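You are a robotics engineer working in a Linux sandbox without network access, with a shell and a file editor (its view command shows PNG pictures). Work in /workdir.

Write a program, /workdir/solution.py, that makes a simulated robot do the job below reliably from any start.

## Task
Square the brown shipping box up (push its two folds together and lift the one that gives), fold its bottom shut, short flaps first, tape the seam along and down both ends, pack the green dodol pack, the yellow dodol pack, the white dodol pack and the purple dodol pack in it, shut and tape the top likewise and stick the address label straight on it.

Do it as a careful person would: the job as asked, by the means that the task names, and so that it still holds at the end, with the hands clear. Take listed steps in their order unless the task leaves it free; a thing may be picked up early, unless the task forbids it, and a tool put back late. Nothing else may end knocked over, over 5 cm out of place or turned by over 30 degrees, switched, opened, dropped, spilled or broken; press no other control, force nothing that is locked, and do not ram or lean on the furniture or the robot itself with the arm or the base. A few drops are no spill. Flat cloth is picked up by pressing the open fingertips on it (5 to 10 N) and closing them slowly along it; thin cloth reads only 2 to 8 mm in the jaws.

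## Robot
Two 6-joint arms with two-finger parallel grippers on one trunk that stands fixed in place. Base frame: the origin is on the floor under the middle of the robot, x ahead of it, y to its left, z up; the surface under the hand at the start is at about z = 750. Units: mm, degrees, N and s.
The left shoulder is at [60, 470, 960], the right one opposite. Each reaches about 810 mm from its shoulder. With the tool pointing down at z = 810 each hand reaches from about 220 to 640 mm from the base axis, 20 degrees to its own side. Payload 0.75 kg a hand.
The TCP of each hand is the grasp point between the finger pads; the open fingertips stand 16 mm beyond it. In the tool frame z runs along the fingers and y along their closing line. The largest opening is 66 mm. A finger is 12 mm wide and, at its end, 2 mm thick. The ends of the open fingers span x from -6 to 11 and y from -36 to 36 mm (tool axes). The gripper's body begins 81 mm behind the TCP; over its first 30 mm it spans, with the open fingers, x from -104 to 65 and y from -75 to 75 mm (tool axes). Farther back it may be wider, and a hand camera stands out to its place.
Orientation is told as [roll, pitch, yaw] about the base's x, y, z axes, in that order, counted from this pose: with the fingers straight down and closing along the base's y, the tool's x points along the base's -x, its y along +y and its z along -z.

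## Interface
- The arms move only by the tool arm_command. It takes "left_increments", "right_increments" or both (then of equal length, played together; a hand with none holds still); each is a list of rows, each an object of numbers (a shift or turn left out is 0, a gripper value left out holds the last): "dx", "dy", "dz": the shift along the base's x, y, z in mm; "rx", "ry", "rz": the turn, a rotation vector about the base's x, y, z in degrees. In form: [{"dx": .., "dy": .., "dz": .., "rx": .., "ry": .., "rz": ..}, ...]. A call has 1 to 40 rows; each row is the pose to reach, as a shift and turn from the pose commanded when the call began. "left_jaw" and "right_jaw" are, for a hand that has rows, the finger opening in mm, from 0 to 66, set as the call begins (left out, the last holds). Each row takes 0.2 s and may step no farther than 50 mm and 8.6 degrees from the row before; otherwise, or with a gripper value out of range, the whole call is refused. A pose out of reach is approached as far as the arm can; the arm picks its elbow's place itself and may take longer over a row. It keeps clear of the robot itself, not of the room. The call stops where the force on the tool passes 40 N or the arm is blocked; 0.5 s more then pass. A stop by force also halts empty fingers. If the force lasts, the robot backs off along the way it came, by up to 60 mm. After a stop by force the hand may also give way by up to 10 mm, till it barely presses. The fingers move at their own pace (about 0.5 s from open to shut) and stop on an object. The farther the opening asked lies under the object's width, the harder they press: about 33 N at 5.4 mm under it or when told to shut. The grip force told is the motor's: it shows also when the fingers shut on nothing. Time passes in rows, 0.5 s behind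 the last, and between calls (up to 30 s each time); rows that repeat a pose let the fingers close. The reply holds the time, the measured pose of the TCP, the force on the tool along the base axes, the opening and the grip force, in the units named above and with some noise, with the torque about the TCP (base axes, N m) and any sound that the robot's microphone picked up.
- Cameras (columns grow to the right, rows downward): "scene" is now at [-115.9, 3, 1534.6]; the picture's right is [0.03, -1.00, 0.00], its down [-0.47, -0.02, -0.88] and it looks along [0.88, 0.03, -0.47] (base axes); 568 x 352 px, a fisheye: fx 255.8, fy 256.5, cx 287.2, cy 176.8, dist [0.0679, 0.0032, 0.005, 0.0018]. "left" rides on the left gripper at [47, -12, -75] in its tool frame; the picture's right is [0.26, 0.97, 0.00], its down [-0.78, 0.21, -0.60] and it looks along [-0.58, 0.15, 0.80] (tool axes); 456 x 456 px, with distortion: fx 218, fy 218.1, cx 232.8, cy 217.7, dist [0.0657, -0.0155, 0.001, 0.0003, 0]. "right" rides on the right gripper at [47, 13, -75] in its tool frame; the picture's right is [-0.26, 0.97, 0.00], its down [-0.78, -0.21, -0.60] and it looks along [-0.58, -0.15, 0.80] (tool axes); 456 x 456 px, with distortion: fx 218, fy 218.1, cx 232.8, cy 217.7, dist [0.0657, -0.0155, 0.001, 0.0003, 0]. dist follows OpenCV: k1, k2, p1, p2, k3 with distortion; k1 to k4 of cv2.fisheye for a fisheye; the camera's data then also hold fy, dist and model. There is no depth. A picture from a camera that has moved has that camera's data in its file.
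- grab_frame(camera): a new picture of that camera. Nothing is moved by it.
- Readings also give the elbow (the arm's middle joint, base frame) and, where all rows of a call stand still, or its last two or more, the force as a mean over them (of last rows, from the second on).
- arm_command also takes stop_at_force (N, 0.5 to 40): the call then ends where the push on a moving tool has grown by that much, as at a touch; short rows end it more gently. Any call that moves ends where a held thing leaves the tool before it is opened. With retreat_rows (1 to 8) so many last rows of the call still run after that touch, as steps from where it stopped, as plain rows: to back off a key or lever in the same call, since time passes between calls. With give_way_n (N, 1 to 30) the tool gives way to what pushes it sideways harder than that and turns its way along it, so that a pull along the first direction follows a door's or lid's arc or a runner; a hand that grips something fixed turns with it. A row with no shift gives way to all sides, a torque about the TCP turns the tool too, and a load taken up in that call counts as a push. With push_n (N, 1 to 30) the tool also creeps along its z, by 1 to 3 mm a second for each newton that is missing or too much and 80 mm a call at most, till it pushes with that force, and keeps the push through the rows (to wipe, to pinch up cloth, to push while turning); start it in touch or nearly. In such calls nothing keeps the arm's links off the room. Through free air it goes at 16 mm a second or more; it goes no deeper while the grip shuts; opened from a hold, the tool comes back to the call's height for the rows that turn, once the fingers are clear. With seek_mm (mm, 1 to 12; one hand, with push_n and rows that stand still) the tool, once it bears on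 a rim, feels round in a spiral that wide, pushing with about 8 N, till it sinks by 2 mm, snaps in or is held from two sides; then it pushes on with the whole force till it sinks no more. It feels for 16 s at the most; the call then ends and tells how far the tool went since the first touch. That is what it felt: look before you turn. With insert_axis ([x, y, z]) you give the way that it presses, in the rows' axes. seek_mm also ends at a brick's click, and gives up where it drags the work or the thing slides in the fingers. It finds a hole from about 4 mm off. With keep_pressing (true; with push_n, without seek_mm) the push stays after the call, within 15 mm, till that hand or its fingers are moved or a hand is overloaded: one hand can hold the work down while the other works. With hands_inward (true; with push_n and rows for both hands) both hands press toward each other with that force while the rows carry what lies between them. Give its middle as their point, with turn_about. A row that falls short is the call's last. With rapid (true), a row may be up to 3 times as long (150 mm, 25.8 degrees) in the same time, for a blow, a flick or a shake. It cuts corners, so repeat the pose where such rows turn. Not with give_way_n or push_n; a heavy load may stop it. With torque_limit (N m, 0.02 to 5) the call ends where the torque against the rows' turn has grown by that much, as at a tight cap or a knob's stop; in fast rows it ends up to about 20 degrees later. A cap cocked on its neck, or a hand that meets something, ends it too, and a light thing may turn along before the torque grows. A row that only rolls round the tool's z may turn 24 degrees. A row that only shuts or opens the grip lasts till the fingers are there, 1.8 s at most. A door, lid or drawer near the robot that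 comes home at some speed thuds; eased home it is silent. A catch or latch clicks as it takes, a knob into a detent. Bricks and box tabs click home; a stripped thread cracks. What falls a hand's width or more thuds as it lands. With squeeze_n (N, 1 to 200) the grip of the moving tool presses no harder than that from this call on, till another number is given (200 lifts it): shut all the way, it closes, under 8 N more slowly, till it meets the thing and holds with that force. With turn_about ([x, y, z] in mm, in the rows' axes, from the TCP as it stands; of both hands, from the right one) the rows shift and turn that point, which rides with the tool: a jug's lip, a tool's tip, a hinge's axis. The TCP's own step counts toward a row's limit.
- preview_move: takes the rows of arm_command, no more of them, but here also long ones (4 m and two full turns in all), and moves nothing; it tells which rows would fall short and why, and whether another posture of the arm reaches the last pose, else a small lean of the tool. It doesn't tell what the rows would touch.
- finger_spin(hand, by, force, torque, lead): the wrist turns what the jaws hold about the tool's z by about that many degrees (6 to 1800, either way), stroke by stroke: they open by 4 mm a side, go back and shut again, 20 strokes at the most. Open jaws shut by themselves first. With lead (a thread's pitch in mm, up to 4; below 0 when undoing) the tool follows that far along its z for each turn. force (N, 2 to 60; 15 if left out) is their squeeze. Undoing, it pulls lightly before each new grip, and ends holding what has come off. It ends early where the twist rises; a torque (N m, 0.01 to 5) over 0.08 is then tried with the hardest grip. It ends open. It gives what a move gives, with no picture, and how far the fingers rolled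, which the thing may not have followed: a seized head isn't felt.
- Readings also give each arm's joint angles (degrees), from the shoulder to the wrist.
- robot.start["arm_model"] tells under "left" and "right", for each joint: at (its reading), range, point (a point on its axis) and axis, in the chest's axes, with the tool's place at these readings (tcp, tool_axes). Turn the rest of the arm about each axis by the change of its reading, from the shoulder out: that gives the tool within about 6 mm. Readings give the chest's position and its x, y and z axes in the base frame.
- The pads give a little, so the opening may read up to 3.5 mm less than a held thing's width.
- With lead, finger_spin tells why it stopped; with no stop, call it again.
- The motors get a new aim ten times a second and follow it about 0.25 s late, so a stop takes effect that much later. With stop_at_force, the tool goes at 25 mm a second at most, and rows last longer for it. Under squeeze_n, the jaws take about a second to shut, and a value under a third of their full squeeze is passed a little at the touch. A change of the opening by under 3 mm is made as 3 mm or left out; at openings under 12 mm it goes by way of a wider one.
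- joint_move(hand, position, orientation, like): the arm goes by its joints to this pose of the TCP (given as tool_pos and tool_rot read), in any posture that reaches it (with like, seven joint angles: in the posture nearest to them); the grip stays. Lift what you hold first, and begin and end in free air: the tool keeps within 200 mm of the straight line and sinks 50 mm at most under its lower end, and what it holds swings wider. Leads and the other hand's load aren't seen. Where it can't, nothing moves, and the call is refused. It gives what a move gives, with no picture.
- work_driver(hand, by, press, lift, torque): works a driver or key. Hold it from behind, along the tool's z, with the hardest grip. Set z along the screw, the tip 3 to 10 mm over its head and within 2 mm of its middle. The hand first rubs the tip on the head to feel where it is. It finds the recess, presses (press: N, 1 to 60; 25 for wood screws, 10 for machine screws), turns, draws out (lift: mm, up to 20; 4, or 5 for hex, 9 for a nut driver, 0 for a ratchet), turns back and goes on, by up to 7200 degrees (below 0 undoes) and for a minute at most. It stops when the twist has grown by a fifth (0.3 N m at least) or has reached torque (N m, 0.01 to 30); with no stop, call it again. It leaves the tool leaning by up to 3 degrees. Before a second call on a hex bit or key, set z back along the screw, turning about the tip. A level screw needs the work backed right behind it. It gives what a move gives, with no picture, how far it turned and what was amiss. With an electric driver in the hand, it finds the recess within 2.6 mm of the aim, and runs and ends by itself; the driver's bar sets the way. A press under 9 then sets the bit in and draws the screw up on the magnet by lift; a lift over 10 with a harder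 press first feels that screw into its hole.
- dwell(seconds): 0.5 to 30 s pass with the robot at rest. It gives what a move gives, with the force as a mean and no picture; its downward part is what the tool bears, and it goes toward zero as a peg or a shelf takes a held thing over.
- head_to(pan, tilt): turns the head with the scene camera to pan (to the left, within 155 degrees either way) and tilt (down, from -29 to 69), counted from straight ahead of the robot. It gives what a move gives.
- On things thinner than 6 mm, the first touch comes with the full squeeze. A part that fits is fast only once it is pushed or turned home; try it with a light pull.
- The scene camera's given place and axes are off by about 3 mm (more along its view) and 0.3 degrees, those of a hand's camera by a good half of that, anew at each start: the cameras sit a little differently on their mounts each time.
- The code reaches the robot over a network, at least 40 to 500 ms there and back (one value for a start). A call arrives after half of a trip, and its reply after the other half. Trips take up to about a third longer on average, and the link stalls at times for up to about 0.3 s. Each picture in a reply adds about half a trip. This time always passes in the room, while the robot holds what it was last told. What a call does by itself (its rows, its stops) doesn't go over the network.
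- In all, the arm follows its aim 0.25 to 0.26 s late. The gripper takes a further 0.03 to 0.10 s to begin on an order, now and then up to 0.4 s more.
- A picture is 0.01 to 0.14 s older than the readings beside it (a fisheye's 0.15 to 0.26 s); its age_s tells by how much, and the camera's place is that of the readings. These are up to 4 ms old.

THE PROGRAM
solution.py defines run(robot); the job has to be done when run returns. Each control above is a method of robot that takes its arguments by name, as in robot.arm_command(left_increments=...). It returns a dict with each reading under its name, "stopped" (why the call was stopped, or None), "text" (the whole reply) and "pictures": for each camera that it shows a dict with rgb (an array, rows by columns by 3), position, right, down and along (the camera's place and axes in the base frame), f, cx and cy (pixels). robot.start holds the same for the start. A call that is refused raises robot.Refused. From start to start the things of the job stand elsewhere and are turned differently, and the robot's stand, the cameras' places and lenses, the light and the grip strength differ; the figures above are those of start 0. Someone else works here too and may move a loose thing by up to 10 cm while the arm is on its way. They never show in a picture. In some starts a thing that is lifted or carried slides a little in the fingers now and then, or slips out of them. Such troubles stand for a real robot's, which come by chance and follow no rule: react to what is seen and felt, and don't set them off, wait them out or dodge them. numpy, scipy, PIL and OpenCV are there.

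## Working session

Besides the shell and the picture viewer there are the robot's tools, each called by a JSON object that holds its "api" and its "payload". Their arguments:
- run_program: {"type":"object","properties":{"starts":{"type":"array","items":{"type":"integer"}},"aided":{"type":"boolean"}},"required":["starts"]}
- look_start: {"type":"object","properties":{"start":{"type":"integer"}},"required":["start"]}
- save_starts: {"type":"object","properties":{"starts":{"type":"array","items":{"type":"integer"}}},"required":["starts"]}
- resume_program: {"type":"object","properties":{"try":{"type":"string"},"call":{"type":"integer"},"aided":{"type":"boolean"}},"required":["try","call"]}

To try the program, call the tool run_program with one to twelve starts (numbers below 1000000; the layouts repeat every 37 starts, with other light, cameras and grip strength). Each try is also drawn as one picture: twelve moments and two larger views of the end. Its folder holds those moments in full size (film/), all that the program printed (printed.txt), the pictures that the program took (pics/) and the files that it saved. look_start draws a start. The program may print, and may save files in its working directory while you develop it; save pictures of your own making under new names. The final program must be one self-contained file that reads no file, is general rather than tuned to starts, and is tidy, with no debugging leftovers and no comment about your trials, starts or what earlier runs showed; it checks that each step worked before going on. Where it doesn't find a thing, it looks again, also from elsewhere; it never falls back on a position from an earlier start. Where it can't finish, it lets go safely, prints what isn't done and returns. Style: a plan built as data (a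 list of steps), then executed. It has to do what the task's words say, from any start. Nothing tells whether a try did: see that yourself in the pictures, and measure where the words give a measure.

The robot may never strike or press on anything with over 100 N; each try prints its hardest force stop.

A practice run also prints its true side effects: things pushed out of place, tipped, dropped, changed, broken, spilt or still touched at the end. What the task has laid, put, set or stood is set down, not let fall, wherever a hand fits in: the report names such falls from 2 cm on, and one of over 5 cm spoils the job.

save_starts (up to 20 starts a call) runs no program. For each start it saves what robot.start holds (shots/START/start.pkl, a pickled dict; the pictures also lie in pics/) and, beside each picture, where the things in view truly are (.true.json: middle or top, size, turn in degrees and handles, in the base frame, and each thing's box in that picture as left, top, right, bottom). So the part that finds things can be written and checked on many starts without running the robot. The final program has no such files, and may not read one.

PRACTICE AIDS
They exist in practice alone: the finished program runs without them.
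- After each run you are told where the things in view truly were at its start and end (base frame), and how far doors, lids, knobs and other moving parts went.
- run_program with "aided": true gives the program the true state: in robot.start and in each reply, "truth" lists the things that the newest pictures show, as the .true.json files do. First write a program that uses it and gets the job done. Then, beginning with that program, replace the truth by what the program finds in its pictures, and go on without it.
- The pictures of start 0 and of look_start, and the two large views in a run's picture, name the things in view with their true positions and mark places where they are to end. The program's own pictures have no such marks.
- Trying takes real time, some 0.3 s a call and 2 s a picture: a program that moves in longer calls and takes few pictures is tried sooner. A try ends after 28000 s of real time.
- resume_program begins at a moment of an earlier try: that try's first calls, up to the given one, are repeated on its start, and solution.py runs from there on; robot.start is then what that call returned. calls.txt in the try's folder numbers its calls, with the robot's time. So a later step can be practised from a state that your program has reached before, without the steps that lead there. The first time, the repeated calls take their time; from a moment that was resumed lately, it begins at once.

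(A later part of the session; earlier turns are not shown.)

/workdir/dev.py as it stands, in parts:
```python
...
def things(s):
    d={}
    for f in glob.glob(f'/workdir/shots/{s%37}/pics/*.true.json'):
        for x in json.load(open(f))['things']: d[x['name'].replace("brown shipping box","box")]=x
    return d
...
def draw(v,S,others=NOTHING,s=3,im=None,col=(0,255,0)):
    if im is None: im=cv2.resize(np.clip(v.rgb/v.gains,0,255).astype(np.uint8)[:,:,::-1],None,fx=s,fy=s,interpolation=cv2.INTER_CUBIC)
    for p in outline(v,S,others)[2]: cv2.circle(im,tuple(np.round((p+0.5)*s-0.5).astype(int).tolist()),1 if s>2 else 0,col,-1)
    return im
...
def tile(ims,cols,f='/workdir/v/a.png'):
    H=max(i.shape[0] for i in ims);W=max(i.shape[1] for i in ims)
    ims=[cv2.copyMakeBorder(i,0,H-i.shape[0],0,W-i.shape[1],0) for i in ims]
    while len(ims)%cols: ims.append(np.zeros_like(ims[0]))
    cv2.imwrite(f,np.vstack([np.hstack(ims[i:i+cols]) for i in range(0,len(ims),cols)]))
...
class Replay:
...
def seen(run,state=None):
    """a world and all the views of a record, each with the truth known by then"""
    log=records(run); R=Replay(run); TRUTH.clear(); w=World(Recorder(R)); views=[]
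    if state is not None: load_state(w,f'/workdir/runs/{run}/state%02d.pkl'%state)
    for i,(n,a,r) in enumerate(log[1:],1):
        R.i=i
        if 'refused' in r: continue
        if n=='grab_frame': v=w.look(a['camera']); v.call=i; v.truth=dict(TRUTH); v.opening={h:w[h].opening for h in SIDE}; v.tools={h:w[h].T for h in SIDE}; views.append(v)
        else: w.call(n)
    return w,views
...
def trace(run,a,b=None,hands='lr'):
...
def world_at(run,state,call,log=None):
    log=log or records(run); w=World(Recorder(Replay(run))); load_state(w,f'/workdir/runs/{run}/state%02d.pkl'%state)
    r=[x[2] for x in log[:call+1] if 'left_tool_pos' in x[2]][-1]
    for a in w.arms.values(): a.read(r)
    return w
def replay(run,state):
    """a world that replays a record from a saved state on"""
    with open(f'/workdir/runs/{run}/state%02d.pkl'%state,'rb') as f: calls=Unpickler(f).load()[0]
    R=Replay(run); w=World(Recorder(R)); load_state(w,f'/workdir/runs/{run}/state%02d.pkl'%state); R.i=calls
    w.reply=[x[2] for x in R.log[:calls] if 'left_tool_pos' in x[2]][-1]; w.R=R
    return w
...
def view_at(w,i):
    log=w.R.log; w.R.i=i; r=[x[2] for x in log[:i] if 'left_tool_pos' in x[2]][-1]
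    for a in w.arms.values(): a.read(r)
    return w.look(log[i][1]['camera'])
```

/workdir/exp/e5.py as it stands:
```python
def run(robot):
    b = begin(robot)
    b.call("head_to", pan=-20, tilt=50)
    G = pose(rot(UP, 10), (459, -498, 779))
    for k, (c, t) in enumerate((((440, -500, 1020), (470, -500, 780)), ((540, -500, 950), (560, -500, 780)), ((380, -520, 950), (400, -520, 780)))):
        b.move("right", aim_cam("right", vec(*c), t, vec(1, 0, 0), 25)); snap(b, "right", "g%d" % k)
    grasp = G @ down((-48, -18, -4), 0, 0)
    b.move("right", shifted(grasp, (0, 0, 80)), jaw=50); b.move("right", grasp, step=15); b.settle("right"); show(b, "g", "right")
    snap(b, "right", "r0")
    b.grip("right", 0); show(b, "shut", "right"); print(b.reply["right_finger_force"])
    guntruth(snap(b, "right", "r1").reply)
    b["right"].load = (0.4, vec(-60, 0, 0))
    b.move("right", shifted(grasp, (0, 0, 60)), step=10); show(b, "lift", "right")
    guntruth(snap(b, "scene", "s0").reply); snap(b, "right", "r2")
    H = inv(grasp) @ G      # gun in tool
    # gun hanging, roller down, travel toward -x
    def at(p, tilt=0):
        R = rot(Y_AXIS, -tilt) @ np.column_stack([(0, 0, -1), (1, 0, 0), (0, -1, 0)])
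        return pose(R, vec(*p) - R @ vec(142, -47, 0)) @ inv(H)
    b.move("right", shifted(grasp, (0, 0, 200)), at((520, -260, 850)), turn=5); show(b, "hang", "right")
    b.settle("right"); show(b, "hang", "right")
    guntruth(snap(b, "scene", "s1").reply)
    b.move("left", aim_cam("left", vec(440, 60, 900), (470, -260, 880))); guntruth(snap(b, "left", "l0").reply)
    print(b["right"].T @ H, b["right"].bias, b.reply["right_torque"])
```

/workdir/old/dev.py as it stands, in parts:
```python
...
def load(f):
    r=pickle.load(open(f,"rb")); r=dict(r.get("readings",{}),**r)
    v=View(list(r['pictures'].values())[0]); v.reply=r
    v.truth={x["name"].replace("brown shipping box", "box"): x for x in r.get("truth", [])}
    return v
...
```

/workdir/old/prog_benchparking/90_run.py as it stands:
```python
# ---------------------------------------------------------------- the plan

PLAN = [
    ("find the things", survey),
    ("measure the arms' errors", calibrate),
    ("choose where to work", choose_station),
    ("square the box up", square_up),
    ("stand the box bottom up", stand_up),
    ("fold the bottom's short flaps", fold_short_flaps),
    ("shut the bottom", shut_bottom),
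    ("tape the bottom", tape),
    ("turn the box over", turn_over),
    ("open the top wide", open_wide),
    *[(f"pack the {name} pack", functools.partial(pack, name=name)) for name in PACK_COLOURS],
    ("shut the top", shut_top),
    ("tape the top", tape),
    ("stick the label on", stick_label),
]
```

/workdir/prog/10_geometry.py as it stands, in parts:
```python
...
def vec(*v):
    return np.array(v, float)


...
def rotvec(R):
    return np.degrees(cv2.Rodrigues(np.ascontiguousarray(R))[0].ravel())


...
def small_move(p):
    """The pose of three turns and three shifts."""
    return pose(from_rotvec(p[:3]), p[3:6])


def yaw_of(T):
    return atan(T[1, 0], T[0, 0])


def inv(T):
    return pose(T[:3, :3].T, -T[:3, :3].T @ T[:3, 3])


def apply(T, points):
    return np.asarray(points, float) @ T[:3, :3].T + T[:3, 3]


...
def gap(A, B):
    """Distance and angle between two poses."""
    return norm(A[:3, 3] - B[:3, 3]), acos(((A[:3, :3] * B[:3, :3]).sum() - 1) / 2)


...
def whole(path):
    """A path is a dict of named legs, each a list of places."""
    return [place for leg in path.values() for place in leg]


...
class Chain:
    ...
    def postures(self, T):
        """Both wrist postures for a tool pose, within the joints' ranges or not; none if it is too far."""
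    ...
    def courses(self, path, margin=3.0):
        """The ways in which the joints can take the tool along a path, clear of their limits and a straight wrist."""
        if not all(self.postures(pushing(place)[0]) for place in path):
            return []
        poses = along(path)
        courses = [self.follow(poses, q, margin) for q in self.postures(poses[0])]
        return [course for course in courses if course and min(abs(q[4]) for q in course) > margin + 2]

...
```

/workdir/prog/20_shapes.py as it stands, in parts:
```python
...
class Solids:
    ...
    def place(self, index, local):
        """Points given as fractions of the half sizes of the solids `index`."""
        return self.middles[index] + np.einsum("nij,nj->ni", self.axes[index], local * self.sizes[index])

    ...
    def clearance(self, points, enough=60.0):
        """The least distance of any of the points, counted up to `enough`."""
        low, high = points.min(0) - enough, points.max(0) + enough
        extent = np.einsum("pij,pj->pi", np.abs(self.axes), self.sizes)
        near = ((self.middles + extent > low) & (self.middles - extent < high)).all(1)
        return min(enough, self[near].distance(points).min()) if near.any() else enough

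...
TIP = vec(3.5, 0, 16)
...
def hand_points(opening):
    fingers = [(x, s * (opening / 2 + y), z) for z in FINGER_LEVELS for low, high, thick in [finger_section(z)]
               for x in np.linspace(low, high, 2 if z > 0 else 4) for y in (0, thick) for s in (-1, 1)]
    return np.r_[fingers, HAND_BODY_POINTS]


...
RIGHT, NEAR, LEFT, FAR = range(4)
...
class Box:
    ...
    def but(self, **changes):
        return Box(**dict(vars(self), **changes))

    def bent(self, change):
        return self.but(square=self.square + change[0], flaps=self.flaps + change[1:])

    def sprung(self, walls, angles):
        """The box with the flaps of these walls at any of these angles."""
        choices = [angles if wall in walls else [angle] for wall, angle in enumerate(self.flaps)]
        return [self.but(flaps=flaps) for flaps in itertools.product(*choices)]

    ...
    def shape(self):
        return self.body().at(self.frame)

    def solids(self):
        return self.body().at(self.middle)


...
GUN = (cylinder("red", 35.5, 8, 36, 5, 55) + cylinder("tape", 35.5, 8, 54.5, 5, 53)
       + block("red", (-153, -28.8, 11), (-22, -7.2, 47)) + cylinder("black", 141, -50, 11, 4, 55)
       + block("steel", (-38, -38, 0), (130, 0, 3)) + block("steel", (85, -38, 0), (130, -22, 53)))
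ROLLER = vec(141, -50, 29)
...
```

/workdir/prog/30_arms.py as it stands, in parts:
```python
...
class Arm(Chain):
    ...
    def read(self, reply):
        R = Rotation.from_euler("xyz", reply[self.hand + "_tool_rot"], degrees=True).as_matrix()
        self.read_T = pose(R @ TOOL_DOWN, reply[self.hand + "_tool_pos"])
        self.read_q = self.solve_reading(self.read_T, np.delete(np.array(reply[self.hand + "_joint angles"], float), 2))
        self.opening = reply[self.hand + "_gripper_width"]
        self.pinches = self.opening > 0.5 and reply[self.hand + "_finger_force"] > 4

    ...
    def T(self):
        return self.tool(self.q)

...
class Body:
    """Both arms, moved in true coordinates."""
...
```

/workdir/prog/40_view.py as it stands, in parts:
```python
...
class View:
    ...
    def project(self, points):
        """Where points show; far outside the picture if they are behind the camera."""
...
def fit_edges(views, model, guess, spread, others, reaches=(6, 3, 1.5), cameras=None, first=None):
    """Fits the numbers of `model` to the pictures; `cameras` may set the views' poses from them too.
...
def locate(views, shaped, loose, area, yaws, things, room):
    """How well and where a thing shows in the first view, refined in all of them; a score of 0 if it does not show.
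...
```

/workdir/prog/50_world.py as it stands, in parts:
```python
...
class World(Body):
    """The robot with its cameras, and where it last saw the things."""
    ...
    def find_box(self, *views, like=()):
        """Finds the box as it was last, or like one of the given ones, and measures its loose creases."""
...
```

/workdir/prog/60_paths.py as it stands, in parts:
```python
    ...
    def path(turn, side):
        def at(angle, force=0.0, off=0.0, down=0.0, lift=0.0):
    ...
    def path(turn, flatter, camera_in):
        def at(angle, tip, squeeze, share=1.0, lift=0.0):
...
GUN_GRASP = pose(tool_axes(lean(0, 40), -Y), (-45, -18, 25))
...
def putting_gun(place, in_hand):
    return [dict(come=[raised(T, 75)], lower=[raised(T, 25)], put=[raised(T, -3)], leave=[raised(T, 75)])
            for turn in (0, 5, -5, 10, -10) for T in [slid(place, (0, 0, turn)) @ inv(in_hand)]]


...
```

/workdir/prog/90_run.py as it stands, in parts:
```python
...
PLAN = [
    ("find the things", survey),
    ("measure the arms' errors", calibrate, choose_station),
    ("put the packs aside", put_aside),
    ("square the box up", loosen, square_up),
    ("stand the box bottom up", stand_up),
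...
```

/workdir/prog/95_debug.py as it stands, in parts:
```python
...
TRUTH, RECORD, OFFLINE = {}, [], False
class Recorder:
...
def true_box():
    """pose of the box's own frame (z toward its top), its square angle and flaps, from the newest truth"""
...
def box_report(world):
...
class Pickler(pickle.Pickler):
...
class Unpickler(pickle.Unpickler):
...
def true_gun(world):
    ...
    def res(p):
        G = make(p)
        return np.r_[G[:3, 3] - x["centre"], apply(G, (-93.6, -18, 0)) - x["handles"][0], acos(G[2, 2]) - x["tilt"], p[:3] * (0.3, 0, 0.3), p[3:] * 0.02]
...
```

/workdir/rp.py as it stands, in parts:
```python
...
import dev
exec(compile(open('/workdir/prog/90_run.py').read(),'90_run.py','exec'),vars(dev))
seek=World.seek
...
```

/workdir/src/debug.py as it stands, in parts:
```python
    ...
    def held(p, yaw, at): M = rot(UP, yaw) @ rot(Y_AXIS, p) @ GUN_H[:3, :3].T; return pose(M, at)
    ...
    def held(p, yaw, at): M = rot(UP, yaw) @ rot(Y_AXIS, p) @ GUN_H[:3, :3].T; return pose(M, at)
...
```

```bash
cd /workdir && cat > /tmp/a.py <<'E'
from dev import *
trace('084_start9',84,92,'l'); trace('084_start9',222,257,'r')
w=world_at('084_start9',86,256); a=w['right']
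D=a.in_hand@GUN_GRASP; print('in hand',rotvec(D[:3,:3]),D[:3,3], 'home',w.homes['gun'][:3,3],yaw_of(w.homes['gun']))
for p in putting_gun(w.homes['gun'],a.in_hand):
    cs=a.courses(whole(p)); print(len(cs),[round(a.clearance(c,hand_points(22),w.things('gun')+w.bounds),1) for c in cs],[a.postures(T)[:1] for T in whole(p)[::2]])
E
python3 /tmp/a.py 2>&1 | cut -c1-190 | grep -v 'F.*j22.[5-9] $'
```

```text
84 pic left
85 arm_c t279 l [496  30 781] F[-15  16   3] j62.4
86 arm_c t281 l [498  31 781] F[-12  13   2] j47.3
87 arm_c t283 l [494  29 848] F[  9 -11   2] j23.8 stopped in row 7 (left hand): the held thing left the tool; the commanded pose is now the measured one
88 joint t284 l [496  28 855] F[ 7 -7 -4] j4.8
89 pic scene
90 pic left
91 pic right
222 arm_c t734 r [ 505 -103 1085] F[13  1 -7] j23.3 heard: rip
223 arm_c t734 r [ 505 -103 1085] F[24  7  3] j23.3
224 arm_c t736 r [ 505 -103 1081] F[24  7  2] j23.3
225 arm_c t736 r [ 505 -103 1077] F[24  8  3] j23.3
226 arm_c t738 r [ 505 -102 1077] F[23  7  2] j23.3
227 arm_c t738 r [ 504 -102 1073] F[23  7  1] j23.3
228 arm_c t739 r [ 504 -102 1072] F[22  6  2] j23.3
229 arm_c t740 r [ 504 -102 1068] F[22  6  2] j23.3
230 arm_c t741 r [ 505 -102 1066] F[21  7  1] j23.3
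231 arm_c t750 r [ 440  -78 1139] F[12  8 13] j21.6 heard: rip, rip, rip, rip
232 arm_c t752 r [ 407  -60 1140] F[10  9 12] j21.6 heard: rip, rip
233 arm_c t756 r [ 405  -60 1140] F[6 7 8] j21.6
234 arm_c t765 r [ 232   31 1102] F[  1 -13  -2] j22.8 heard: rip, rip, rip, rip
235 arm_c t767 r [ 206   45 1092] F[  1 -14  -2] j22.8 heard: rip
236 arm_c t772 r [ 206   46 1093] F[  0 -10   1] j22.8
237 arm_c t781 r [ 136   91 1027] F[-12   9  12] j21.8 heard: rip, rip
238 arm_c t782 r [ 135   91 1024] F[-11   7  12] j21.8
239 arm_c t783 r [ 133   93 1020] F[-12   8  11] j22.3
240 arm_c t784 r [ 132   93 1018] F[-14  13  12] j22.6
241 arm_c t785 r [ 132   92 1015] F[-13   9  11] j22.8
242 arm_c t786 r [ 131   93 1014] F[-14  11  13] j22.8
243 arm_c t787 r [ 131   93 1012] F[-15  12  14] j23.0
244 arm_c t788 r [ 130   93 1010] F[-15  12  15] j23.0
245 arm_c t789 r [ 130   93 1009] F[-15  13  15] j23.0
246 arm_c t790 r [ 129   94 1006] F[-14  10  14] j23.5
247 arm_c t791 r [122  89 992] F[0 3 0] j22.3
248 arm_c t792 r [145  85 988] F[-6  7  0] j22.6
249 arm_c t796 r [ 166   72 1032] F[-2 16 -6] j22.8
250 arm_c t799 r [ 201   54 1059] F[-1 17 -3] j22.8
251 arm_c t801 r [ 208   49 1064] F[-1 18 -1] j22.8
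252 arm_c t802 r [ 216   44 1068] F[ 0 15 -2] j22.8
253 arm_c t803 r [ 222   41 1073] F[-1 17 -2] j22.8
254 arm_c t807 r [ 157   71 1058] F[  3 -16  -8] j22.8
255 arm_c t811 r [ 129  -96 1175] F[ 0 12  2] j22.8 heard: snap
256 arm_c t814 r [ 129  -97 1175] F[ 1 10  1] j22.6
in hand [  2.2 -12.2  -0.9] [ 2.1  0.6 -4.8] home [ 545.1 -583.2  750. ] 18.42137742518876
2 [np.float64(-3.5), np.float64(-3.5)] [[array([-32.3,  23.6, 121.1,  97.6,  36.2,  45.4])], [array([-32.3,  37.1, 119.4, 112.4,  39.3,  26.8])]]
2 [np.float64(-3.5), np.float64(-3.5)] [[array([-33.8,  25.3, 117.7,  89.8,  40. ,  48.6])], [array([-33.8,  38.2, 116. , 103. ,  41.2,  31.3])]]
2 [np.float64(-3.5), np.float64(-3.5)] [[array([-30.4,  22. , 124.2, 106.6,  32.7,  41.3])], [array([-30.4,  36. , 122.4, 122.5,  37.9,  22. ])]]
2 [np.float64(-3.5), np.float64(-3.5)] [[array([-35. ,  27.1, 113.9,  83.1,  43.9,  51. ])], [array([-35. ,  39.6, 112.3,  94.4,  43.7,  35.4])]]
2 [np.float64(-3.5), np.float64(-3.5)] [[array([-28.2,  20.7, 126.8, 117.2,  29.6,  36.1])], [array([-28.2,  35.2, 125.1, 133.2,  37. ,  17.1])]]
```

View /workdir/runs/084_start9/film.png

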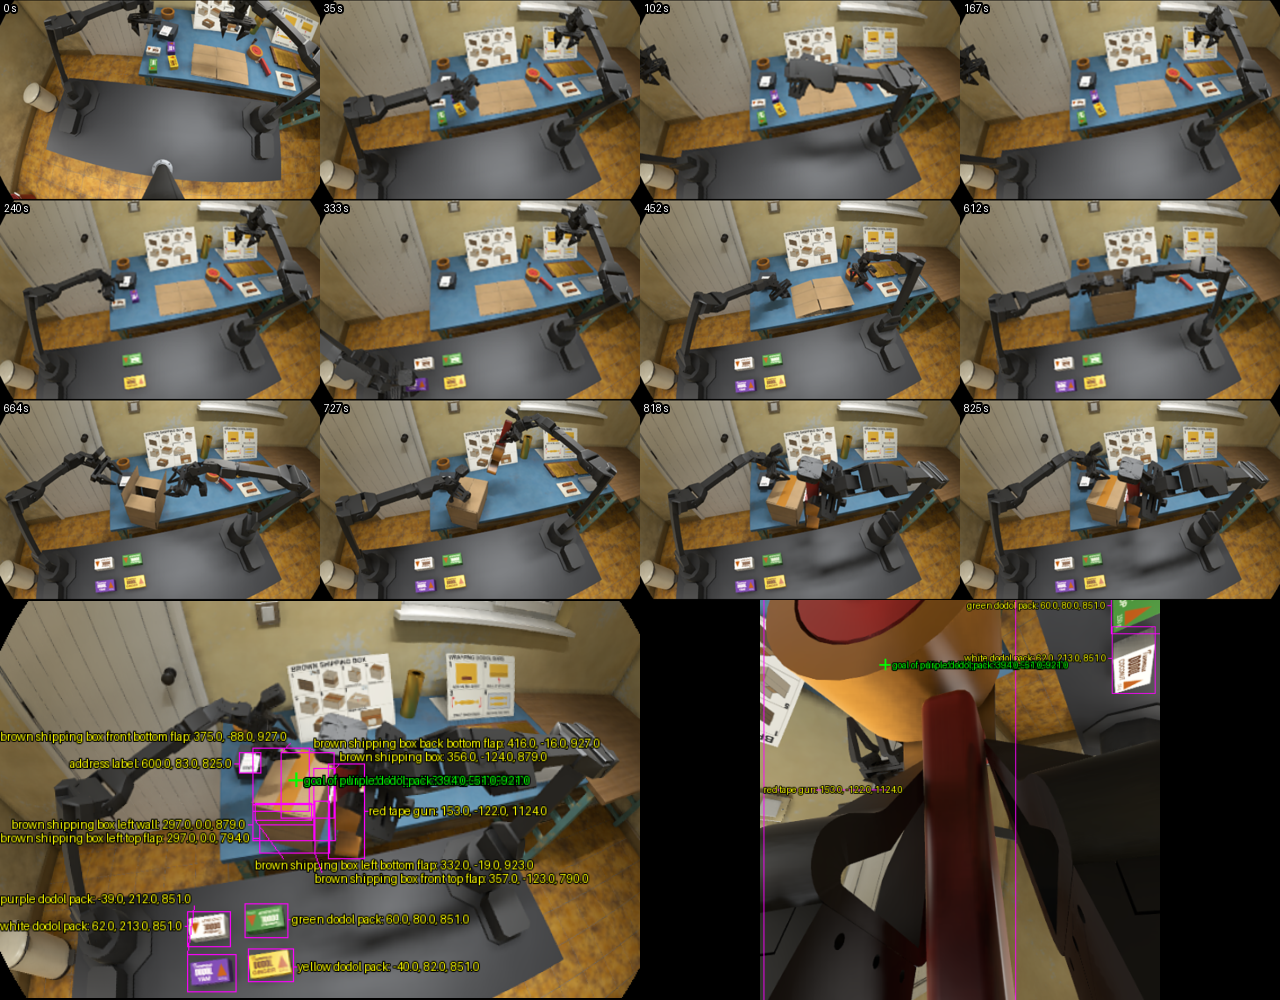

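```bash
cd /workdir && cat > /tmp/a.py <<'E'
from dev import *
import dev
exec(compile(open('/workdir/prog/90_run.py').read(),'90_run.py','exec'),vars(dev))
class Stop(Exception): pass
f=World.find_in_hand
def g(s,hand,*v):
    a=s[hand]; D0=(inv(a.T)@true_gun(s))@GUN_GRASP; f(s,hand,*v); D=a.in_hand@GUN_GRASP
    e=apply(a.T@a.in_hand,ROLLER)-apply(true_gun(s),ROLLER)
    print('  seen',rotvec(D[:3,:3]),D[:3,3],'true',rotvec(D0[:3,:3]),D0[:3,3],'roller err',e,'jaw %.1f grip %.0f'%(a.opening,s.reply['right_finger_force'])); raise Stop
World.find_in_hand=g
for run in sys.argv[1:]:
  for st in (6,13):
    if not os.path.exists(f'runs/{run}/state%02d.pkl'%st): continue
    w=replay(run,st); print(run,st,end='')
    try:
        for a in dev.PLAN[st][1:]: a(w)
    except Stop: pass
    except Exception as e: print('ERR',repr(e)[:80])
E
python3 /tmp/a.py 084_start{9,4,8,10,11} 083_start{1,5,6,7} 2>&1 | cut -c1-190
```

```text
084_start9 6  seen [  2.2 -12.2  -0.9] [ 2.1  0.6 -4.8] true [  0.4 -12.   -0.3] [ 27.8   3.2 -17.6] roller err [19.5 20.  10.8] jaw 21.8 grip 27
084_start4 6  seen [ 1.2 -8.3  0.7] [-1.6 -1.   5.7] true [ -0.8 -11.7  -0.1] [ 26.5   0.4 -19.8] roller err [15.8 22.   2.8] jaw 21.8 grip 33
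084_start4 13  seen [ 1.3 -6.8  0.6] [ 1.  -1.2  6. ] true [  0.3 -10.8   0.2] [ 28.1   1.6 -20.4] roller err [14.9 19.7  1.7] jaw 21.8 grip 33
084_start8 6  seen [ 1.3 -8.6  0.2] [-2.3 -1.4  7.8] true [ -0.5 -12.4  -0.1] [ 26.1   3.5 -16.6] roller err [17.3 19.7  3.5] jaw 21.8 grip 29
084_start8 13  seen [ 1.  -7.1  0.7] [-0.3 -1.9  6.5] true [  0.  -11.   -0.2] [ 28.    3.6 -18.6] roller err [15.6 19.7  3.7] jaw 21.8 grip 29
084_start10 6  seen [ 1.9 -8.3  1.1] [-3.1 -0.3  6.4] true [ -0.2 -11.8   0.6] [ 25.1   1.  -18.6] roller err [15.6 20.5  3. ] jaw 22.0 grip 28
084_start10 13  seen [ 1.1 -7.3  0.5] [-1.5 -0.1  6.9] true [  0.4 -11.4   0.9] [ 26.4   1.3 -18.4] roller err [13.6 19.   2.7] jaw 22.0 grip 28
084_start11 6  seen [ 2.5 -6.5  1.9] [-0.9 -0.1  5.8] true [ -0.6 -10.5   0.4] [ 28.3  -1.2 -23. ] roller err [14.7 22.7  1.6] jaw 22.0 grip 22
084_start11 13  seen [ 2.1 -6.5  2. ] [ 1.2 -0.   4.4] true [ -0.8 -10.    0.2] [ 28.8  -0.6 -23.5] roller err [15.  22.8  1.4] jaw 22.0 grip 22
083_start1 6  seen [ 2.  -3.2  1.9] [-1.5 -0.7  3.6] true [ 0.1 -6.6  0.2] [ 26.4   4.1 -25.6] roller err [17.  22.9  1.4] jaw 21.7 grip 33
083_start1 13  seen [ 1.3 -4.3  0.5] [-0.4 -1.1  5.4] true [-0.3 -7.9  0.2] [ 28.1   3.6 -24.4] roller err [19.3 23.   1.1] jaw 21.7 grip 32
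083_start5 6  seen [ 0.9 -7.   1. ] [-1.2 -1.   3.5] true [ -0.6 -10.4   0. ] [ 29.1   2.9 -24.9] roller err [18.  24.4  3.1] jaw 22.0 grip 22
083_start5 13  seen [ 0.1 -7.2 -0.1] [-2.1 -0.4  3.2] true [  0.3 -10.5   0.4] [ 28.6   3.6 -25. ] roller err [18.5 24.5  3.8] jaw 22.0 grip 20
083_start6 6  seen [ 1.8 -7.7  0.1] [ 0.3 -0.6  8.2] true [  0.1 -10.9   0.2] [ 26.8   3.  -16.3] roller err [18.3 18.6  2.3] jaw 21.8 grip 33
083_start6 13  seen [ 1.3 -6.4 -0.3] [-0.7  0.3  8.2] true [ -0.1 -10.2   0.2] [ 26.2   3.3 -17.2] roller err [18.8 17.2  2. ] jaw 21.8 grip 33
083_start7 6  seen [ 1.1 -7.3  0.5] [-0.9 -1.1  6.4] true [ -0.4 -11.4  -0.1] [ 27.2   3.4 -19.8] roller err [17.1 19.2  2.2] jaw 22.0 grip 24
083_start7 13  seen [ 1.2 -8.3  0.5] [-2.7 -1.   6.6] true [ -0.3 -12.1   0.1] [ 25.2   3.5 -20. ] roller err [17.4 20.5  1.8] jaw 22.0 grip 24
```

```bash
cd /workdir && cat > /tmp/b.py <<'E'
from dev import *
import dev
exec(compile(open('/workdir/prog/90_run.py').read(),'90_run.py','exec'),vars(dev))
class Stop(Exception): pass
out={}
def g(s,hand,*v):
    for u in v: u.maps={}
    out[key]=dict(views=v,T=s[hand].T,others=s.things()+s.room,true=true_gun(s)); raise Stop
World.find_in_hand=g
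for run in sys.argv[1:]:
  for st in (6,13):
    if not os.path.exists(f'runs/{run}/state%02d.pkl'%st): continue
    w=replay(run,st); key=(run,st)
    try:
        for a in dev.PLAN[st][1:]: a(w)
    except Stop: pass
    except Exception as e: print('ERR',repr(e)[:80])
with open('v/guns.pkl','wb') as f: Pickler(f).dump(out)
E
python3 /tmp/b.py 084_start{9,4,8,10,11} 083_start{1,4,5,6,7} 082_start{0,2,3} 2>&1 | cut -c1-190
cat > /tmp/a.py <<'E'
from dev import *
G=Unpickler(open('v/guns.pkl','rb')).load(); ims=[]
for key in (('084_start9',6),('084_start4',6)):
    d=G[key]; held=GUN.at(inv(GUN_GRASP)); V=d['views']
    p,c=fit_edges(V,lambda p: held.at(d['T']@small_move(p)),np.zeros(6),(1.5,8,1.5,5,1,5),d['others'],(16,8,4,2)); print(p,c.tolist())
    S=held.at(d['T']@small_move(p)); c=V[0].project(S.middles).mean(0).astype(int); y0=max(c[1]-57,0)
    ims+=[draw(V[0],S,d['others'],s=4)[4*y0:4*y0+456,4*(c[0]-57):4*(c[0]+57)],draw(V[1],S,d['others'],s=3)[::3,::3]*0+cv2.resize(draw(V[1],S,d['others'],s=3),(456,456),interpolation=cv2.INTER_AREA)]
tile(ims,4)
E
python3 /tmp/a.py
```

```text
ERR Failed('a move was stopped: stopped in row 9 (right hand): the held thing left t
[  2.2 -12.2  -0.9   2.1   0.6  -4.8] [[12, 5], [41, 13]]
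[ 1.2 -8.3  0.7 -1.6 -1.   5.7] [[21, 20], [39, 21]]
```

View /workdir/v/a.png

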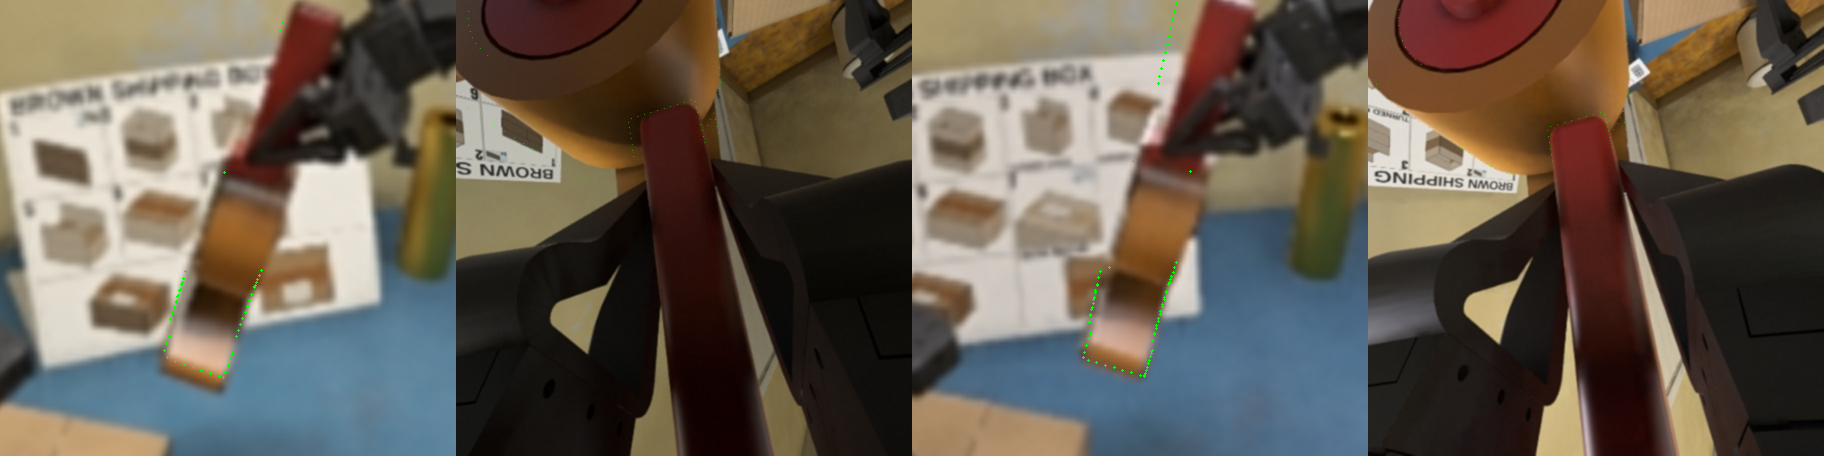

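```bash
cd /workdir && cat > /tmp/a.py <<'E'
from dev import *
G=Unpickler(open('v/guns.pkl','rb')).load(); ims=[]
held=GUN.at(inv(GUN_GRASP))
for key,d in G.items():
    V=d['views']; res=[]; t=time.process_time()
    for piv,dx,dz in [(0,0,0),(-8,0,6),(-16,0,12),(-8,6,0),(-8,-6,0),(-8,6,12),(-8,-6,12)]:
        f=vec(0,piv,0,dx,0,dz)
        p,c=fit_edges(V,lambda p: held.at(d['T']@small_move(p)),f,(1.5,8,1.5,5,1,5),d['others'],(12,8,4,2))
        e=apply(d['T']@small_move(p)@inv(GUN_GRASP),ROLLER)-apply(d['true'],ROLLER)-(17,21,2.5)
        res.append((c[:,1].sum()/c[:,0].sum(),c,p,e))
    b=max(res,key=lambda r:r[0])
    print(key[0][2:],key[1],' '.join('%.2f'%r[0] for r in res),'best',b[1].ravel(),b[2],'err',b[3],'%.1fs'%(time.process_time()-t))
E
python3 /tmp/a.py
```

```text
4_start9 6 0.35 0.55 0.51 0.24 0.33 0.50 0.51 best [22 12 34 19] [ 1.5 -8.8  0.5  0.2 -0.1  8. ] err [-0.7  1.9  0.5] 0.8s
4_start4 6 0.70 0.72 0.70 0.51 0.72 0.60 0.72 best [22 20 39 24] [ 1.2 -8.2  1.  -2.  -1.3  6. ] err [-1.4  2.7  0.7] 0.8s
4_start4 13 0.68 0.66 0.66 0.69 0.71 0.71 0.59 best [30 26 40 24] [ 1.4 -6.9  0.6  1.  -1.2  6. ] err [-1.9  0.2 -0.6] 0.7s
4_start8 6 0.58 0.58 0.57 0.39 0.55 0.36 0.54 best [18  7 42 28] [ 1.3 -8.7  0.3 -2.4 -1.5  7.8] err [0.5 0.1 1.2] 0.8s
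4_start8 13 0.57 0.57 0.59 0.59 0.55 0.59 0.56 best [31 23 48 24] [  1.4 -10.7  -2.3   5.5   1.1   3.1] err [ 5.   2.  -0.6] 0.6s
4_start10 6 0.61 0.60 0.63 0.22 0.59 0.22 0.59 best [20 12 31 20] [ 1.9 -8.2  1.1 -3.2 -0.4  6.9] err [-1.2  1.7  0.6] 0.7s
4_start10 13 0.52 0.54 0.58 0.43 0.56 0.45 0.55 best [28 17 36 20] [ 1.2 -7.6  0.6 -1.5 -0.2  7. ] err [-2.8  0.2  0.4] 0.7s
4_start11 6 0.74 0.67 0.70 0.35 0.71 0.73 0.69 best [21 21 33 19] [ 1.5 -6.8  0.8 -0.9  0.4  5.8] err [-2.1  5.  -0.5] 0.7s
4_start11 13 0.64 0.69 0.64 0.66 0.69 0.66 0.66 best [26 26 38 18] [ 2.  -6.6  1.8  1.1  0.   4.7] err [-1.3  5.1 -0.9] 0.6s
3_start1 6 0.56 0.59 0.54 0.52 0.60 0.42 0.59 best [16 15 39 18] [ 1.4 -3.1  1.1 -1.8 -0.7  4.6] err [ 0.8  4.6 -1.4] 0.7s
3_start1 13 0.60 0.59 0.64 0.57 0.62 0.60 0.64 best [27 20 42 24] [ 1.2 -4.2  0.5 -0.5 -1.1  5.6] err [ 2.3  3.1 -1.4] 0.6s
3_start4 6 0.60 0.61 0.60 0.35 0.61 0.42 0.60 best [20 12 42 26] [ 1.2 -8.   0.7 -3.1 -1.   5.5] err [-1.9 -1.   0.1] 0.7s
3_start5 6 0.49 0.48 0.47 0.49 0.48 0.40 0.49 best [ 8  4 35 17] [ 0.9 -6.9  1.  -1.2 -1.   3.6] err [1.  4.6 0.7] 0.7s
3_start5 13 0.55 0.57 0.54 0.45 0.60 0.48 0.59 best [26 19 44 23] [ 0.  -7.2 -0.4 -2.1 -0.3  3. ] err [1.6 3.  1.3] 0.6s
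3_start6 6 0.48 0.37 0.50 0.45 0.41 0.49 0.48 best [20 12 44 20] [ 0.8 -8.8 -1.3  0.  -0.2  8.9] err [ 3.8  1.7 -0.1] 0.7s
3_start6 13 0.56 0.56 0.63 0.50 0.48 0.53 0.54 best [27 13 44 32] [ 0.9 -6.1 -0.7 -0.9  0.1  8.3] err [ 1.6 -4.3 -0.5] 0.6s
3_start7 6 0.41 0.43 0.39 0.31 0.40 0.37 0.41 best [21  0 40 26] [ 1.  -7.1  0.3 -0.9 -1.1  6.6] err [-0.  -1.3 -0.3] 0.7s
3_start7 13 0.53 0.48 0.54 0.51 0.54 0.40 0.53 best [24  9 44 28] [ 0.7 -7.8  0.1 -2.7 -0.9  6.6] err [-0.3 -1.1 -0.8] 0.6s
2_start0 6 0.45 0.48 0.55 0.53 0.33 0.39 0.33 best [22 17 40 17] [ 1.5 -6.3  1.3  3.1 -0.1  5.6] err [-5.8  6.3 -0.6] 0.7s
2_start0 13 0.65 0.71 0.68 0.66 0.40 0.52 0.55 best [30 25 39 24] [ 1.5 -6.4  1.3  2.5 -0.2  7.4] err [-6.   3.8 -1. ] 0.6s
2_start2 6 0.45 0.46 0.41 0.30 0.37 0.35 0.37 best [ 7  3 39 18] [ 1.7 -6.7  1.  -2.  -1.2  6.6] err [-0.8  2.4  1.1] 0.7s
2_start3 6 0.72 0.73 0.75 0.40 0.74 0.60 0.74 best [22 22 41 25] [ 1.2 -8.1  0.9  0.3  0.   7.2] err [-5.1  4.8 -0.2] 0.7s
2_start3 13 0.73 0.64 0.64 0.52 0.67 0.56 0.67 best [23 20 43 28] [ 1.2 -8.5  0.1 -1.5  1.   7.4] err [-6.1  2.8 -0.5] 0.6s
```

```bash
cd /workdir && cat > /tmp/b.py <<'E'
from dev import *
import dev
exec(compile(open('/workdir/prog/90_run.py').read(),'90_run.py','exec'),vars(dev))
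class Stop(Exception): pass
def g(s,hands,tol,trouble):
    t=true_box()
    print(*['%s %s'%(h[0],apply(s[h].T,TIP)-apply(s[h].aim,TIP)) for h in hands],'gap',*['%.0f'%gap(s[h].T,s[h].aim)[0] for h in hands],t[2][int(s.box.stance=='upright')].round() if t else '',end=' | ')
    if st!=13 or 'long' in trouble: raise Stop
Body.expect=g
for run in sys.argv[1:]:
  print(run[2:],end=' ')
  for st in (5,6,13):
    if not os.path.exists(f'runs/{run}/state%02d.pkl'%st): continue
    w=replay(run,st)
    try:
        for a in dev.PLAN[st][1:]: a(w)
    except Stop: pass
    except Exception as e: print('ERR',repr(e)[:80])
  print()
E
python3 /tmp/b.py 084_start{3,9,4,8,10,11} 083_start{1,5,6,7} 082_start{0,2,3} 2>&1 | sed 's/\[[^]]*\.[0-9][^]]*\]//g; s/l  r  //g' | cut -c1-190; grep -h -o "bottom flap turns[^;]*0 to 1[0-9.]* on" runs/08*/calls.txt | head -3
```

```text
4_start3 gap 12 10 [  0. 147.   0. 146.] | 
4_start9 gap 11 10 [  0. 147.   0. 146.] | gap 6 3 [90. 90. 90. 90.] | 
4_start4 gap 10 11 [  0. 146.   0. 146.] | gap 5 3 [90. 90. 90. 90.] | gap 4 5 [-17.  89. -19.  99.] | gap 2 8 [87. 90. 90. 90.] | 
4_start8 gap 10 8 [  1. 150.  -1. 147.] | gap 6 4 [90. 92. 90. 90.] | gap 5 4 [-16.  90. -18.  97.] | gap 3 9 [88. 90. 90. 90.] | 
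4_start10 gap 10 10 [  0. 147.   0. 146.] | gap 6 4 [90. 90. 90. 90.] | gap 4 4 [-16.  88. -18.  99.] | gap 2 7 [86. 90. 90. 90.] | 
4_start11 gap 10 10 [  0. 146.   0. 146.] | gap 5 5 [90. 90. 88. 90.] | gap 3 4 [-16.  89. -17.  97.] | gap 2 10 [85. 90. 90. 90.] | 
3_start1 gap 11 11 [ -1. 146.   0. 146.] | gap 6 2 [90. 90. 90. 90.] | gap 4 4 [-16.  88. -18.  97.] | gap 3 9 [85. 90. 90. 90.] | 
3_start5 gap 11 10 [  0. 147.   0. 146.] | gap 8 4 [90. 90. 90. 90.] | gap 4 4 [-17.  89. -19.  97.] | gap 2 9 [86. 90. 90. 90.] | 
3_start6 gap 9 10 [  0. 146.   0. 146.] | gap 6 4 [90. 90. 90. 90.] | gap 4 4 [-18.  89. -19.  97.] | gap 1 9 [86. 90. 90. 90.] | 
3_start7 gap 11 9 [  0. 148.   0. 146.] | gap 6 4 [90. 90. 90. 90.] | gap 4 4 [-17.  87. -19.  99.] | gap 3 8 [89. 90. 90. 90.] | 
2_start0 gap 10 9 [  0. 148.   0. 146.] | gap 8 4 [90. 91. 90. 90.] | gap 6 5 [-16.  91. -17.  98.] | gap 2 8 [85. 90. 90. 90.] | 
2_start2 gap 10 10 [ -0. 147.   1. 146.] | gap 6 3 [90. 90. 90. 90.] | gap 3 5 [-17.  90. -21. 100.] | gap 3 8 [84. 90. 90. 90.] | 
2_start3 gap 10 10 [  0. 147.   0. 146.] | gap 5 6 [90. 90. 90. 90.] | gap 3 3 [-16.  86. -18.  98.] | gap 2 7 [86. 90. 90. 90.] | 
```

```bash
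cd /workdir && cat > /tmp/b.py <<'E'
from dev import *
import dev
exec(compile(open('/workdir/prog/90_run.py').read(),'90_run.py','exec'),vars(dev))
fe,lo=dev.fit_edges,dev.locate; last=[]
def fit(*a,**k):
    r=fe(*a,**k); last.append(r[1]); return r
def loc(views,shaped,loose,*a):
    last.clear(); r=lo(views,shaped,loose,*a)
    if len(loose) and r[0]:
        ratio=max(c[:,1].sum()/max(c[:,0].sum(),1) for c in last); cur.append((r[0],ratio,len(views)))
    return r
seek=World.seek
def spy(s,name,g,v):
    cur.clear(); r=seek(s,name,g,v)
    if name=='box':
        b=max(cur); rows.append((b[1],b[0]-b[1],s.robot.robot.i-1,b[2],s.box.stance[0] if s.box else '-'))
    return r
dev.fit_edges,dev.locate,World.seek=fit,loc,spy
for run in sys.argv[1:]:
    rows,cur=[],[]; TRUTH.clear()
    import io,contextlib
    with contextlib.redirect_stdout(io.StringIO()):
        try: dev.run(Recorder(Replay(run)))
        except (AssertionError,IndexError) as e: pass
    print(run[2:],len(rows),'ratio:',*['%.2f/%.2f@%d,%d%s'%r for r in sorted(rows)[:5]],' score:',*['%.2f/%.2f@%d,%d%s'%r for r in sorted(rows,key=lambda r:r[1])[:3]],flush=True)
E
export OMP_NUM_THREADS=1; (python3 /tmp/b.py 084_start{3,4,8} > v/d0.txt 2>&1 & python3 /tmp/b.py 084_start{9,10,11} > v/d1.txt 2>&1; wait); cat v/d0.txt v/d1.txt | cut -c1-220
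```

```text
4_start3 11 ratio: 0.75/1.19@131,3l 0.86/1.33@117,3l 0.88/1.09@125,1l 0.96/1.29@162,3b 0.96/0.96@147,2l  score: 0.96/0.96@147,2l 0.88/1.09@125,1l 0.97/1.10@142,1l
4_start4 38 ratio: 0.63/0.72@282,3u 0.66/0.91@355,3u 0.67/1.13@253,3b 0.71/0.83@205,1b 0.71/0.59@433,2u  score: 0.71/0.59@433,2u 0.77/0.60@437,2u 0.80/0.66@384,1u
4_start8 39 ratio: 0.63/1.06@272,3b 0.64/0.81@534,2u 0.68/0.53@512,2u 0.69/0.53@516,2u 0.69/0.79@439,2u  score: 0.69/0.53@516,2u 0.68/0.53@512,2u 0.83/0.59@459,1u
4_start9 2 ratio: 0.98/1.35@7,1l 0.99/1.32@6,1-  score: 0.99/1.32@6,1- 0.98/1.35@7,1l
4_start10 38 ratio: 0.69/0.83@214,1b 0.71/0.65@443,2u 0.72/1.23@261,3b 0.73/0.73@291,3u 0.76/0.89@364,3u  score: 0.71/0.65@443,2u 0.79/0.66@447,2u 0.83/0.68@393,1u
4_start11 42 ratio: 0.64/1.04@266,3b 0.68/0.79@217,1b 0.72/0.80@467,2u 0.73/0.80@382,3u 0.74/0.70@391,2u  score: 0.87/0.67@411,1u 0.74/0.70@391,2u 0.83/0.72@355,2u
```

```bash
cd /workdir && cat > /tmp/b.py <<'E'
from dev import *
import dev
w=replay('084_start3',5); log=w.R.log
sc=[i for i in range(164,228) if log[i][0]=='grab_frame' and log[i][1]['camera']=='scene']; print(sc)
fe=dev.fit_edges
def fit(*a,**k):
    r=fe(*a,**k); print('   fit',r[1].sum(0),'%.2f'%(r[1][:,1].sum()/r[1][:,0].sum()),r[0]); return r
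dev.fit_edges=fit
v=view_at(w,sc[1]); B=w.box; ims=[]
for b in B.sprung((NEAR,FAR),(0,55,92))[::4]:
    s,T,ch=locate([v],lambda c:b.bent(c).shape(),b.looseness,(b.place[:3,3],130),np.arange(-45,46,9)+yaw_of(b.place),w.things('box'),w.room)
    print(b.flaps,s,T is not None and (T[:2,3],yaw_of(T)))
    if T is not None: ims.append(draw(v,b.bent(ch).but(place=T).solids(),w.room,s=3)[200:700,550:1100])
tile(ims,3)
E
python3 /tmp/b.py
```

```text
[165, 174, 178, 181, 184, 190, 194, 196, 199, 202, 205, 211, 215, 217, 220, 223, 226]
   fit [217 161] 0.74 [ 3.1 -3.   3.1  2.7 -8.2  4.9  3.6 18.9]
[0.  0.  0.7 0. ] 1.8306015652994956 (array([ 369.3, -119.2]), -90.18793608696684)
   fit [191 153] 0.80 [ 3.2 -2.   3.2  2.4 -8.4  0.   3.5  1.1]
[ 0.  55.   0.7 55. ] 2.01030436548263 (array([ 369.3, -118.6]), -90.02980459324078)
   fit [175 137] 0.78 [ 3.  -1.4  0.3  2.5 -8.3  0.   3.3  0. ]
[ 0.  92.   0.7 92. ] 1.9906123508725848 (array([ 368.9, -118.6]), -89.94226455012839)
```

View /workdir/v/a.png

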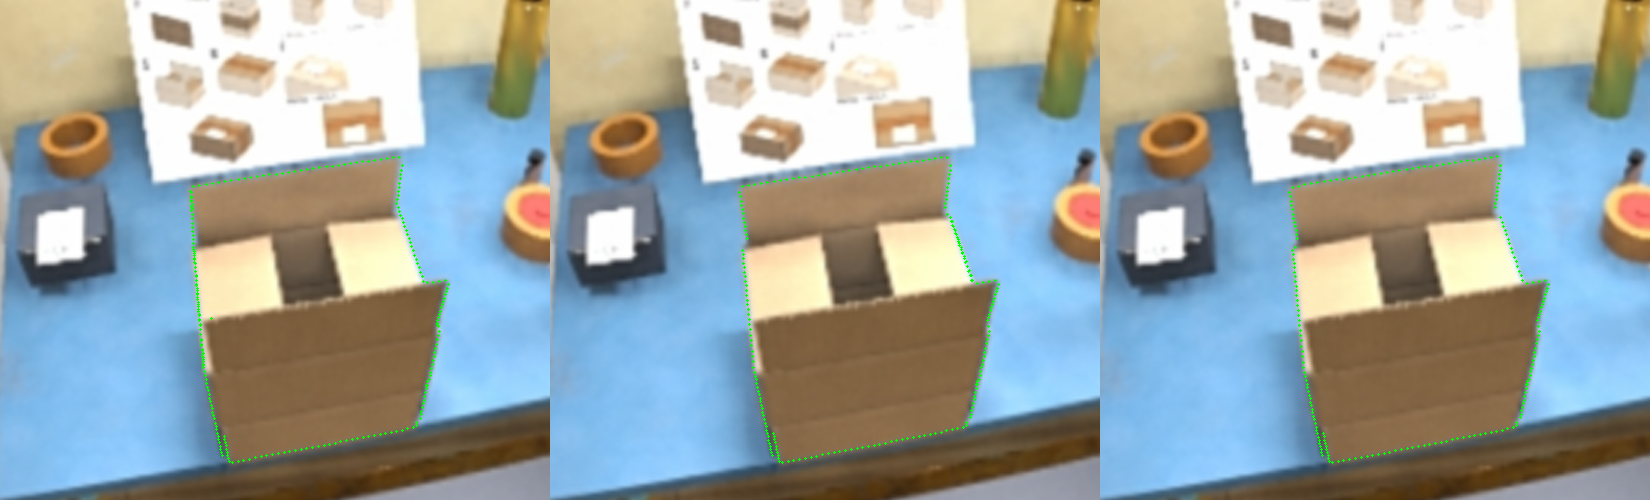

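```bash
cd /workdir && cat > /tmp/b.py <<'E'
from dev import *
import dev
trace('084_start3',164,184)
w=replay('084_start3',5); log=w.R.log
fe=dev.fit_edges
def fit(*a,**k):
    r=fe(*a,**k); print('   fit',r[1].tolist(),'%.2f'%(r[1][:,1].sum()/r[1][:,0].sum()),r[0]); return r
dev.fit_edges=fit
w.find_box(view_at(w,174)); ims=[]
for i,j in ((178,177),(181,180)):
    V=[view_at(w,i),view_at(w,j)]; w.find_box(*V); print(box_report(w))
    ims+=[draw(V[0],w.box.solids(),w.room,s=3)[200:656,550:1100],cv2.resize(draw(V[1],w.box.solids(),w.room,s=3),(456,456))]
tile(ims,4)
E
python3 /tmp/b.py | cut -c1-200
```

```text
164 arm_c t556 l [420   8 914] F[  4 -12  10] j49.3 | r [ 415 -153  911] F[-5  0  5] j49.9
165 pic scene
166 pic left
167 pic right
168 joint t558 l [420   8 914] F[0 0 4] j49.0 | r [ 415 -153  911] F[-5  0  6] j50.2
169 joint t559 l [419   7 914] F[0 1 3] j49.4 | r [ 415 -151  912] F[-6 -6  1] j50.3
170 arm_c t568 l [ 383  493 1167] F[ 2  0 -6] j49.8 | r [ 416 -150  913] F[-4 -4  2] j50.4
171 arm_c t570 l [ 360  528 1176] F[ 1  0 -6] j49.8 | r [ 416 -150  913] F[-3 -3  2] j50.4
172 arm_c t578 l [ 360  529 1178] F[ 2 -1 -2] j49.8 | r [ 398 -489 1170] F[12 -1  6] j50.4
173 arm_c t580 l [ 360  529 1179] F[ 3  0 -2] j49.8 | r [ 372 -525 1176] F[10 -1  7] j50.4
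174 pic scene
175 arm_c t584 l [ 359  529 1180] F[3 0 1] j49.8 | r [ 371 -526 1175] F[10 -2  8] j40.4
176 arm_c t590 l [ 359  529 1180] F[3 1 0] j49.8 | r [ 282 -118 1056] F[ 0 -3  2] j40.4
177 pic right
178 pic scene
179 arm_c t593 l [ 359  529 1181] F[2 1 0] j49.8 | r [ 227 -137 1054] F[ 6 11  3] j40.4
180 pic right
181 pic scene
182 arm_c t596 l [ 358  529 1181] F[4 1 0] j49.8 | r [ 225 -137  994] F[1 1 5] j40.4
183 arm_c t598 l [ 358  529 1181] F[2 0 0] j49.8 | r [ 225 -137  992] F[-1 -4  1] j0.0
   fit [[217, 169]] 0.78 [ 1.9 -2.7  3.7  3.1 -8.   4.7  2.7  4. ]
   fit [[153, 86], [67, 1]] 0.40 [-2.9 -3.5  1.7  2.3  0.  -0.2  0.9 14.1]Traceback (most recent call last):
  File "/tmp/b.py", line 11, in <module>
    V=[view_at(w,i),view_at(w,j)]; w.find_box(*V); print(box_report(w))
                                   ~~~~~~~~~~^^^^
  File "/workdir/prog/50_world.py", line 125, in find_box
    best, place, change = self.seek("box", guesses, views)
                          ~~~~~~~~~^^^^^^^^^^^^^^^^^^^^^^^
  File "/workdir/prog/50_world.py", line 106, in seek
    for views in self.viewings(WHOLE_BENCH[0] if last is None else last[:3, 3], views):
                 ~~~~~~~~~~~~~^^^^^^^^^^^^^^^^^^^^^^^^^^^^^^^^^^^^^^^^^^^^^^^^^^^^^^^^
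  File "/workdir/prog/50_world.py", line 93, in viewings
    self.rest(*free)
    ~~~~~~~~~^^^^^^^
  File "/workdir/prog/50_world.py", line 69, in rest
    self.go_to(hand, REST)
    ~~~~~~~~~~^^^^^^^^^^^^
  File "/workdir/prog/50_world.py", line 64, in go_to
    self.travel(hand, goal, self.things() + self.room)
    ~~~~~~~~~~~^^^^^^^^^^^^^^^^^^^^^^^^^^^^^^^^^^^^^^^
  File "/workdir/prog/30_arms.py", line 231, in travel
    self.send({hand: [arm.order(q, np.zeros(3)) for q in part]})
    ~~~~~~~~~^^^^^^^^^^^^^^^^^^^^^^^^^^^^^^^^^^^^^^^^^^^^^^^^^^^
  File "/workdir/prog/30_arms.py", line 169, in send
    stopped = self.call("arm_command", **arguments)
  File "/workdir/prog/30_arms.py", line 146, in call
    self.reply = getattr(self.robot, name)(**arguments)
                 ~~~~~~~~~~~~~~~~~~~~~~~~~^^^^^^^^^^^^^
  File "95_debug.py", line 27, in call
    if x: out['feeder']=level(*x['centre'][:2],825,x['yaw']+90)@inv(LABEL_ON_FEEDER)
                         ~~~~^^^^^^^^^^^^^^^^^^^^^^^^^^^^^^^^^^
  File "/workdir/dev.py", line 66, in call
    assert n==name,(s.i,n,name)
           ^^^^^^^
AssertionError: (179, 'grab_frame', 'arm_command')
```

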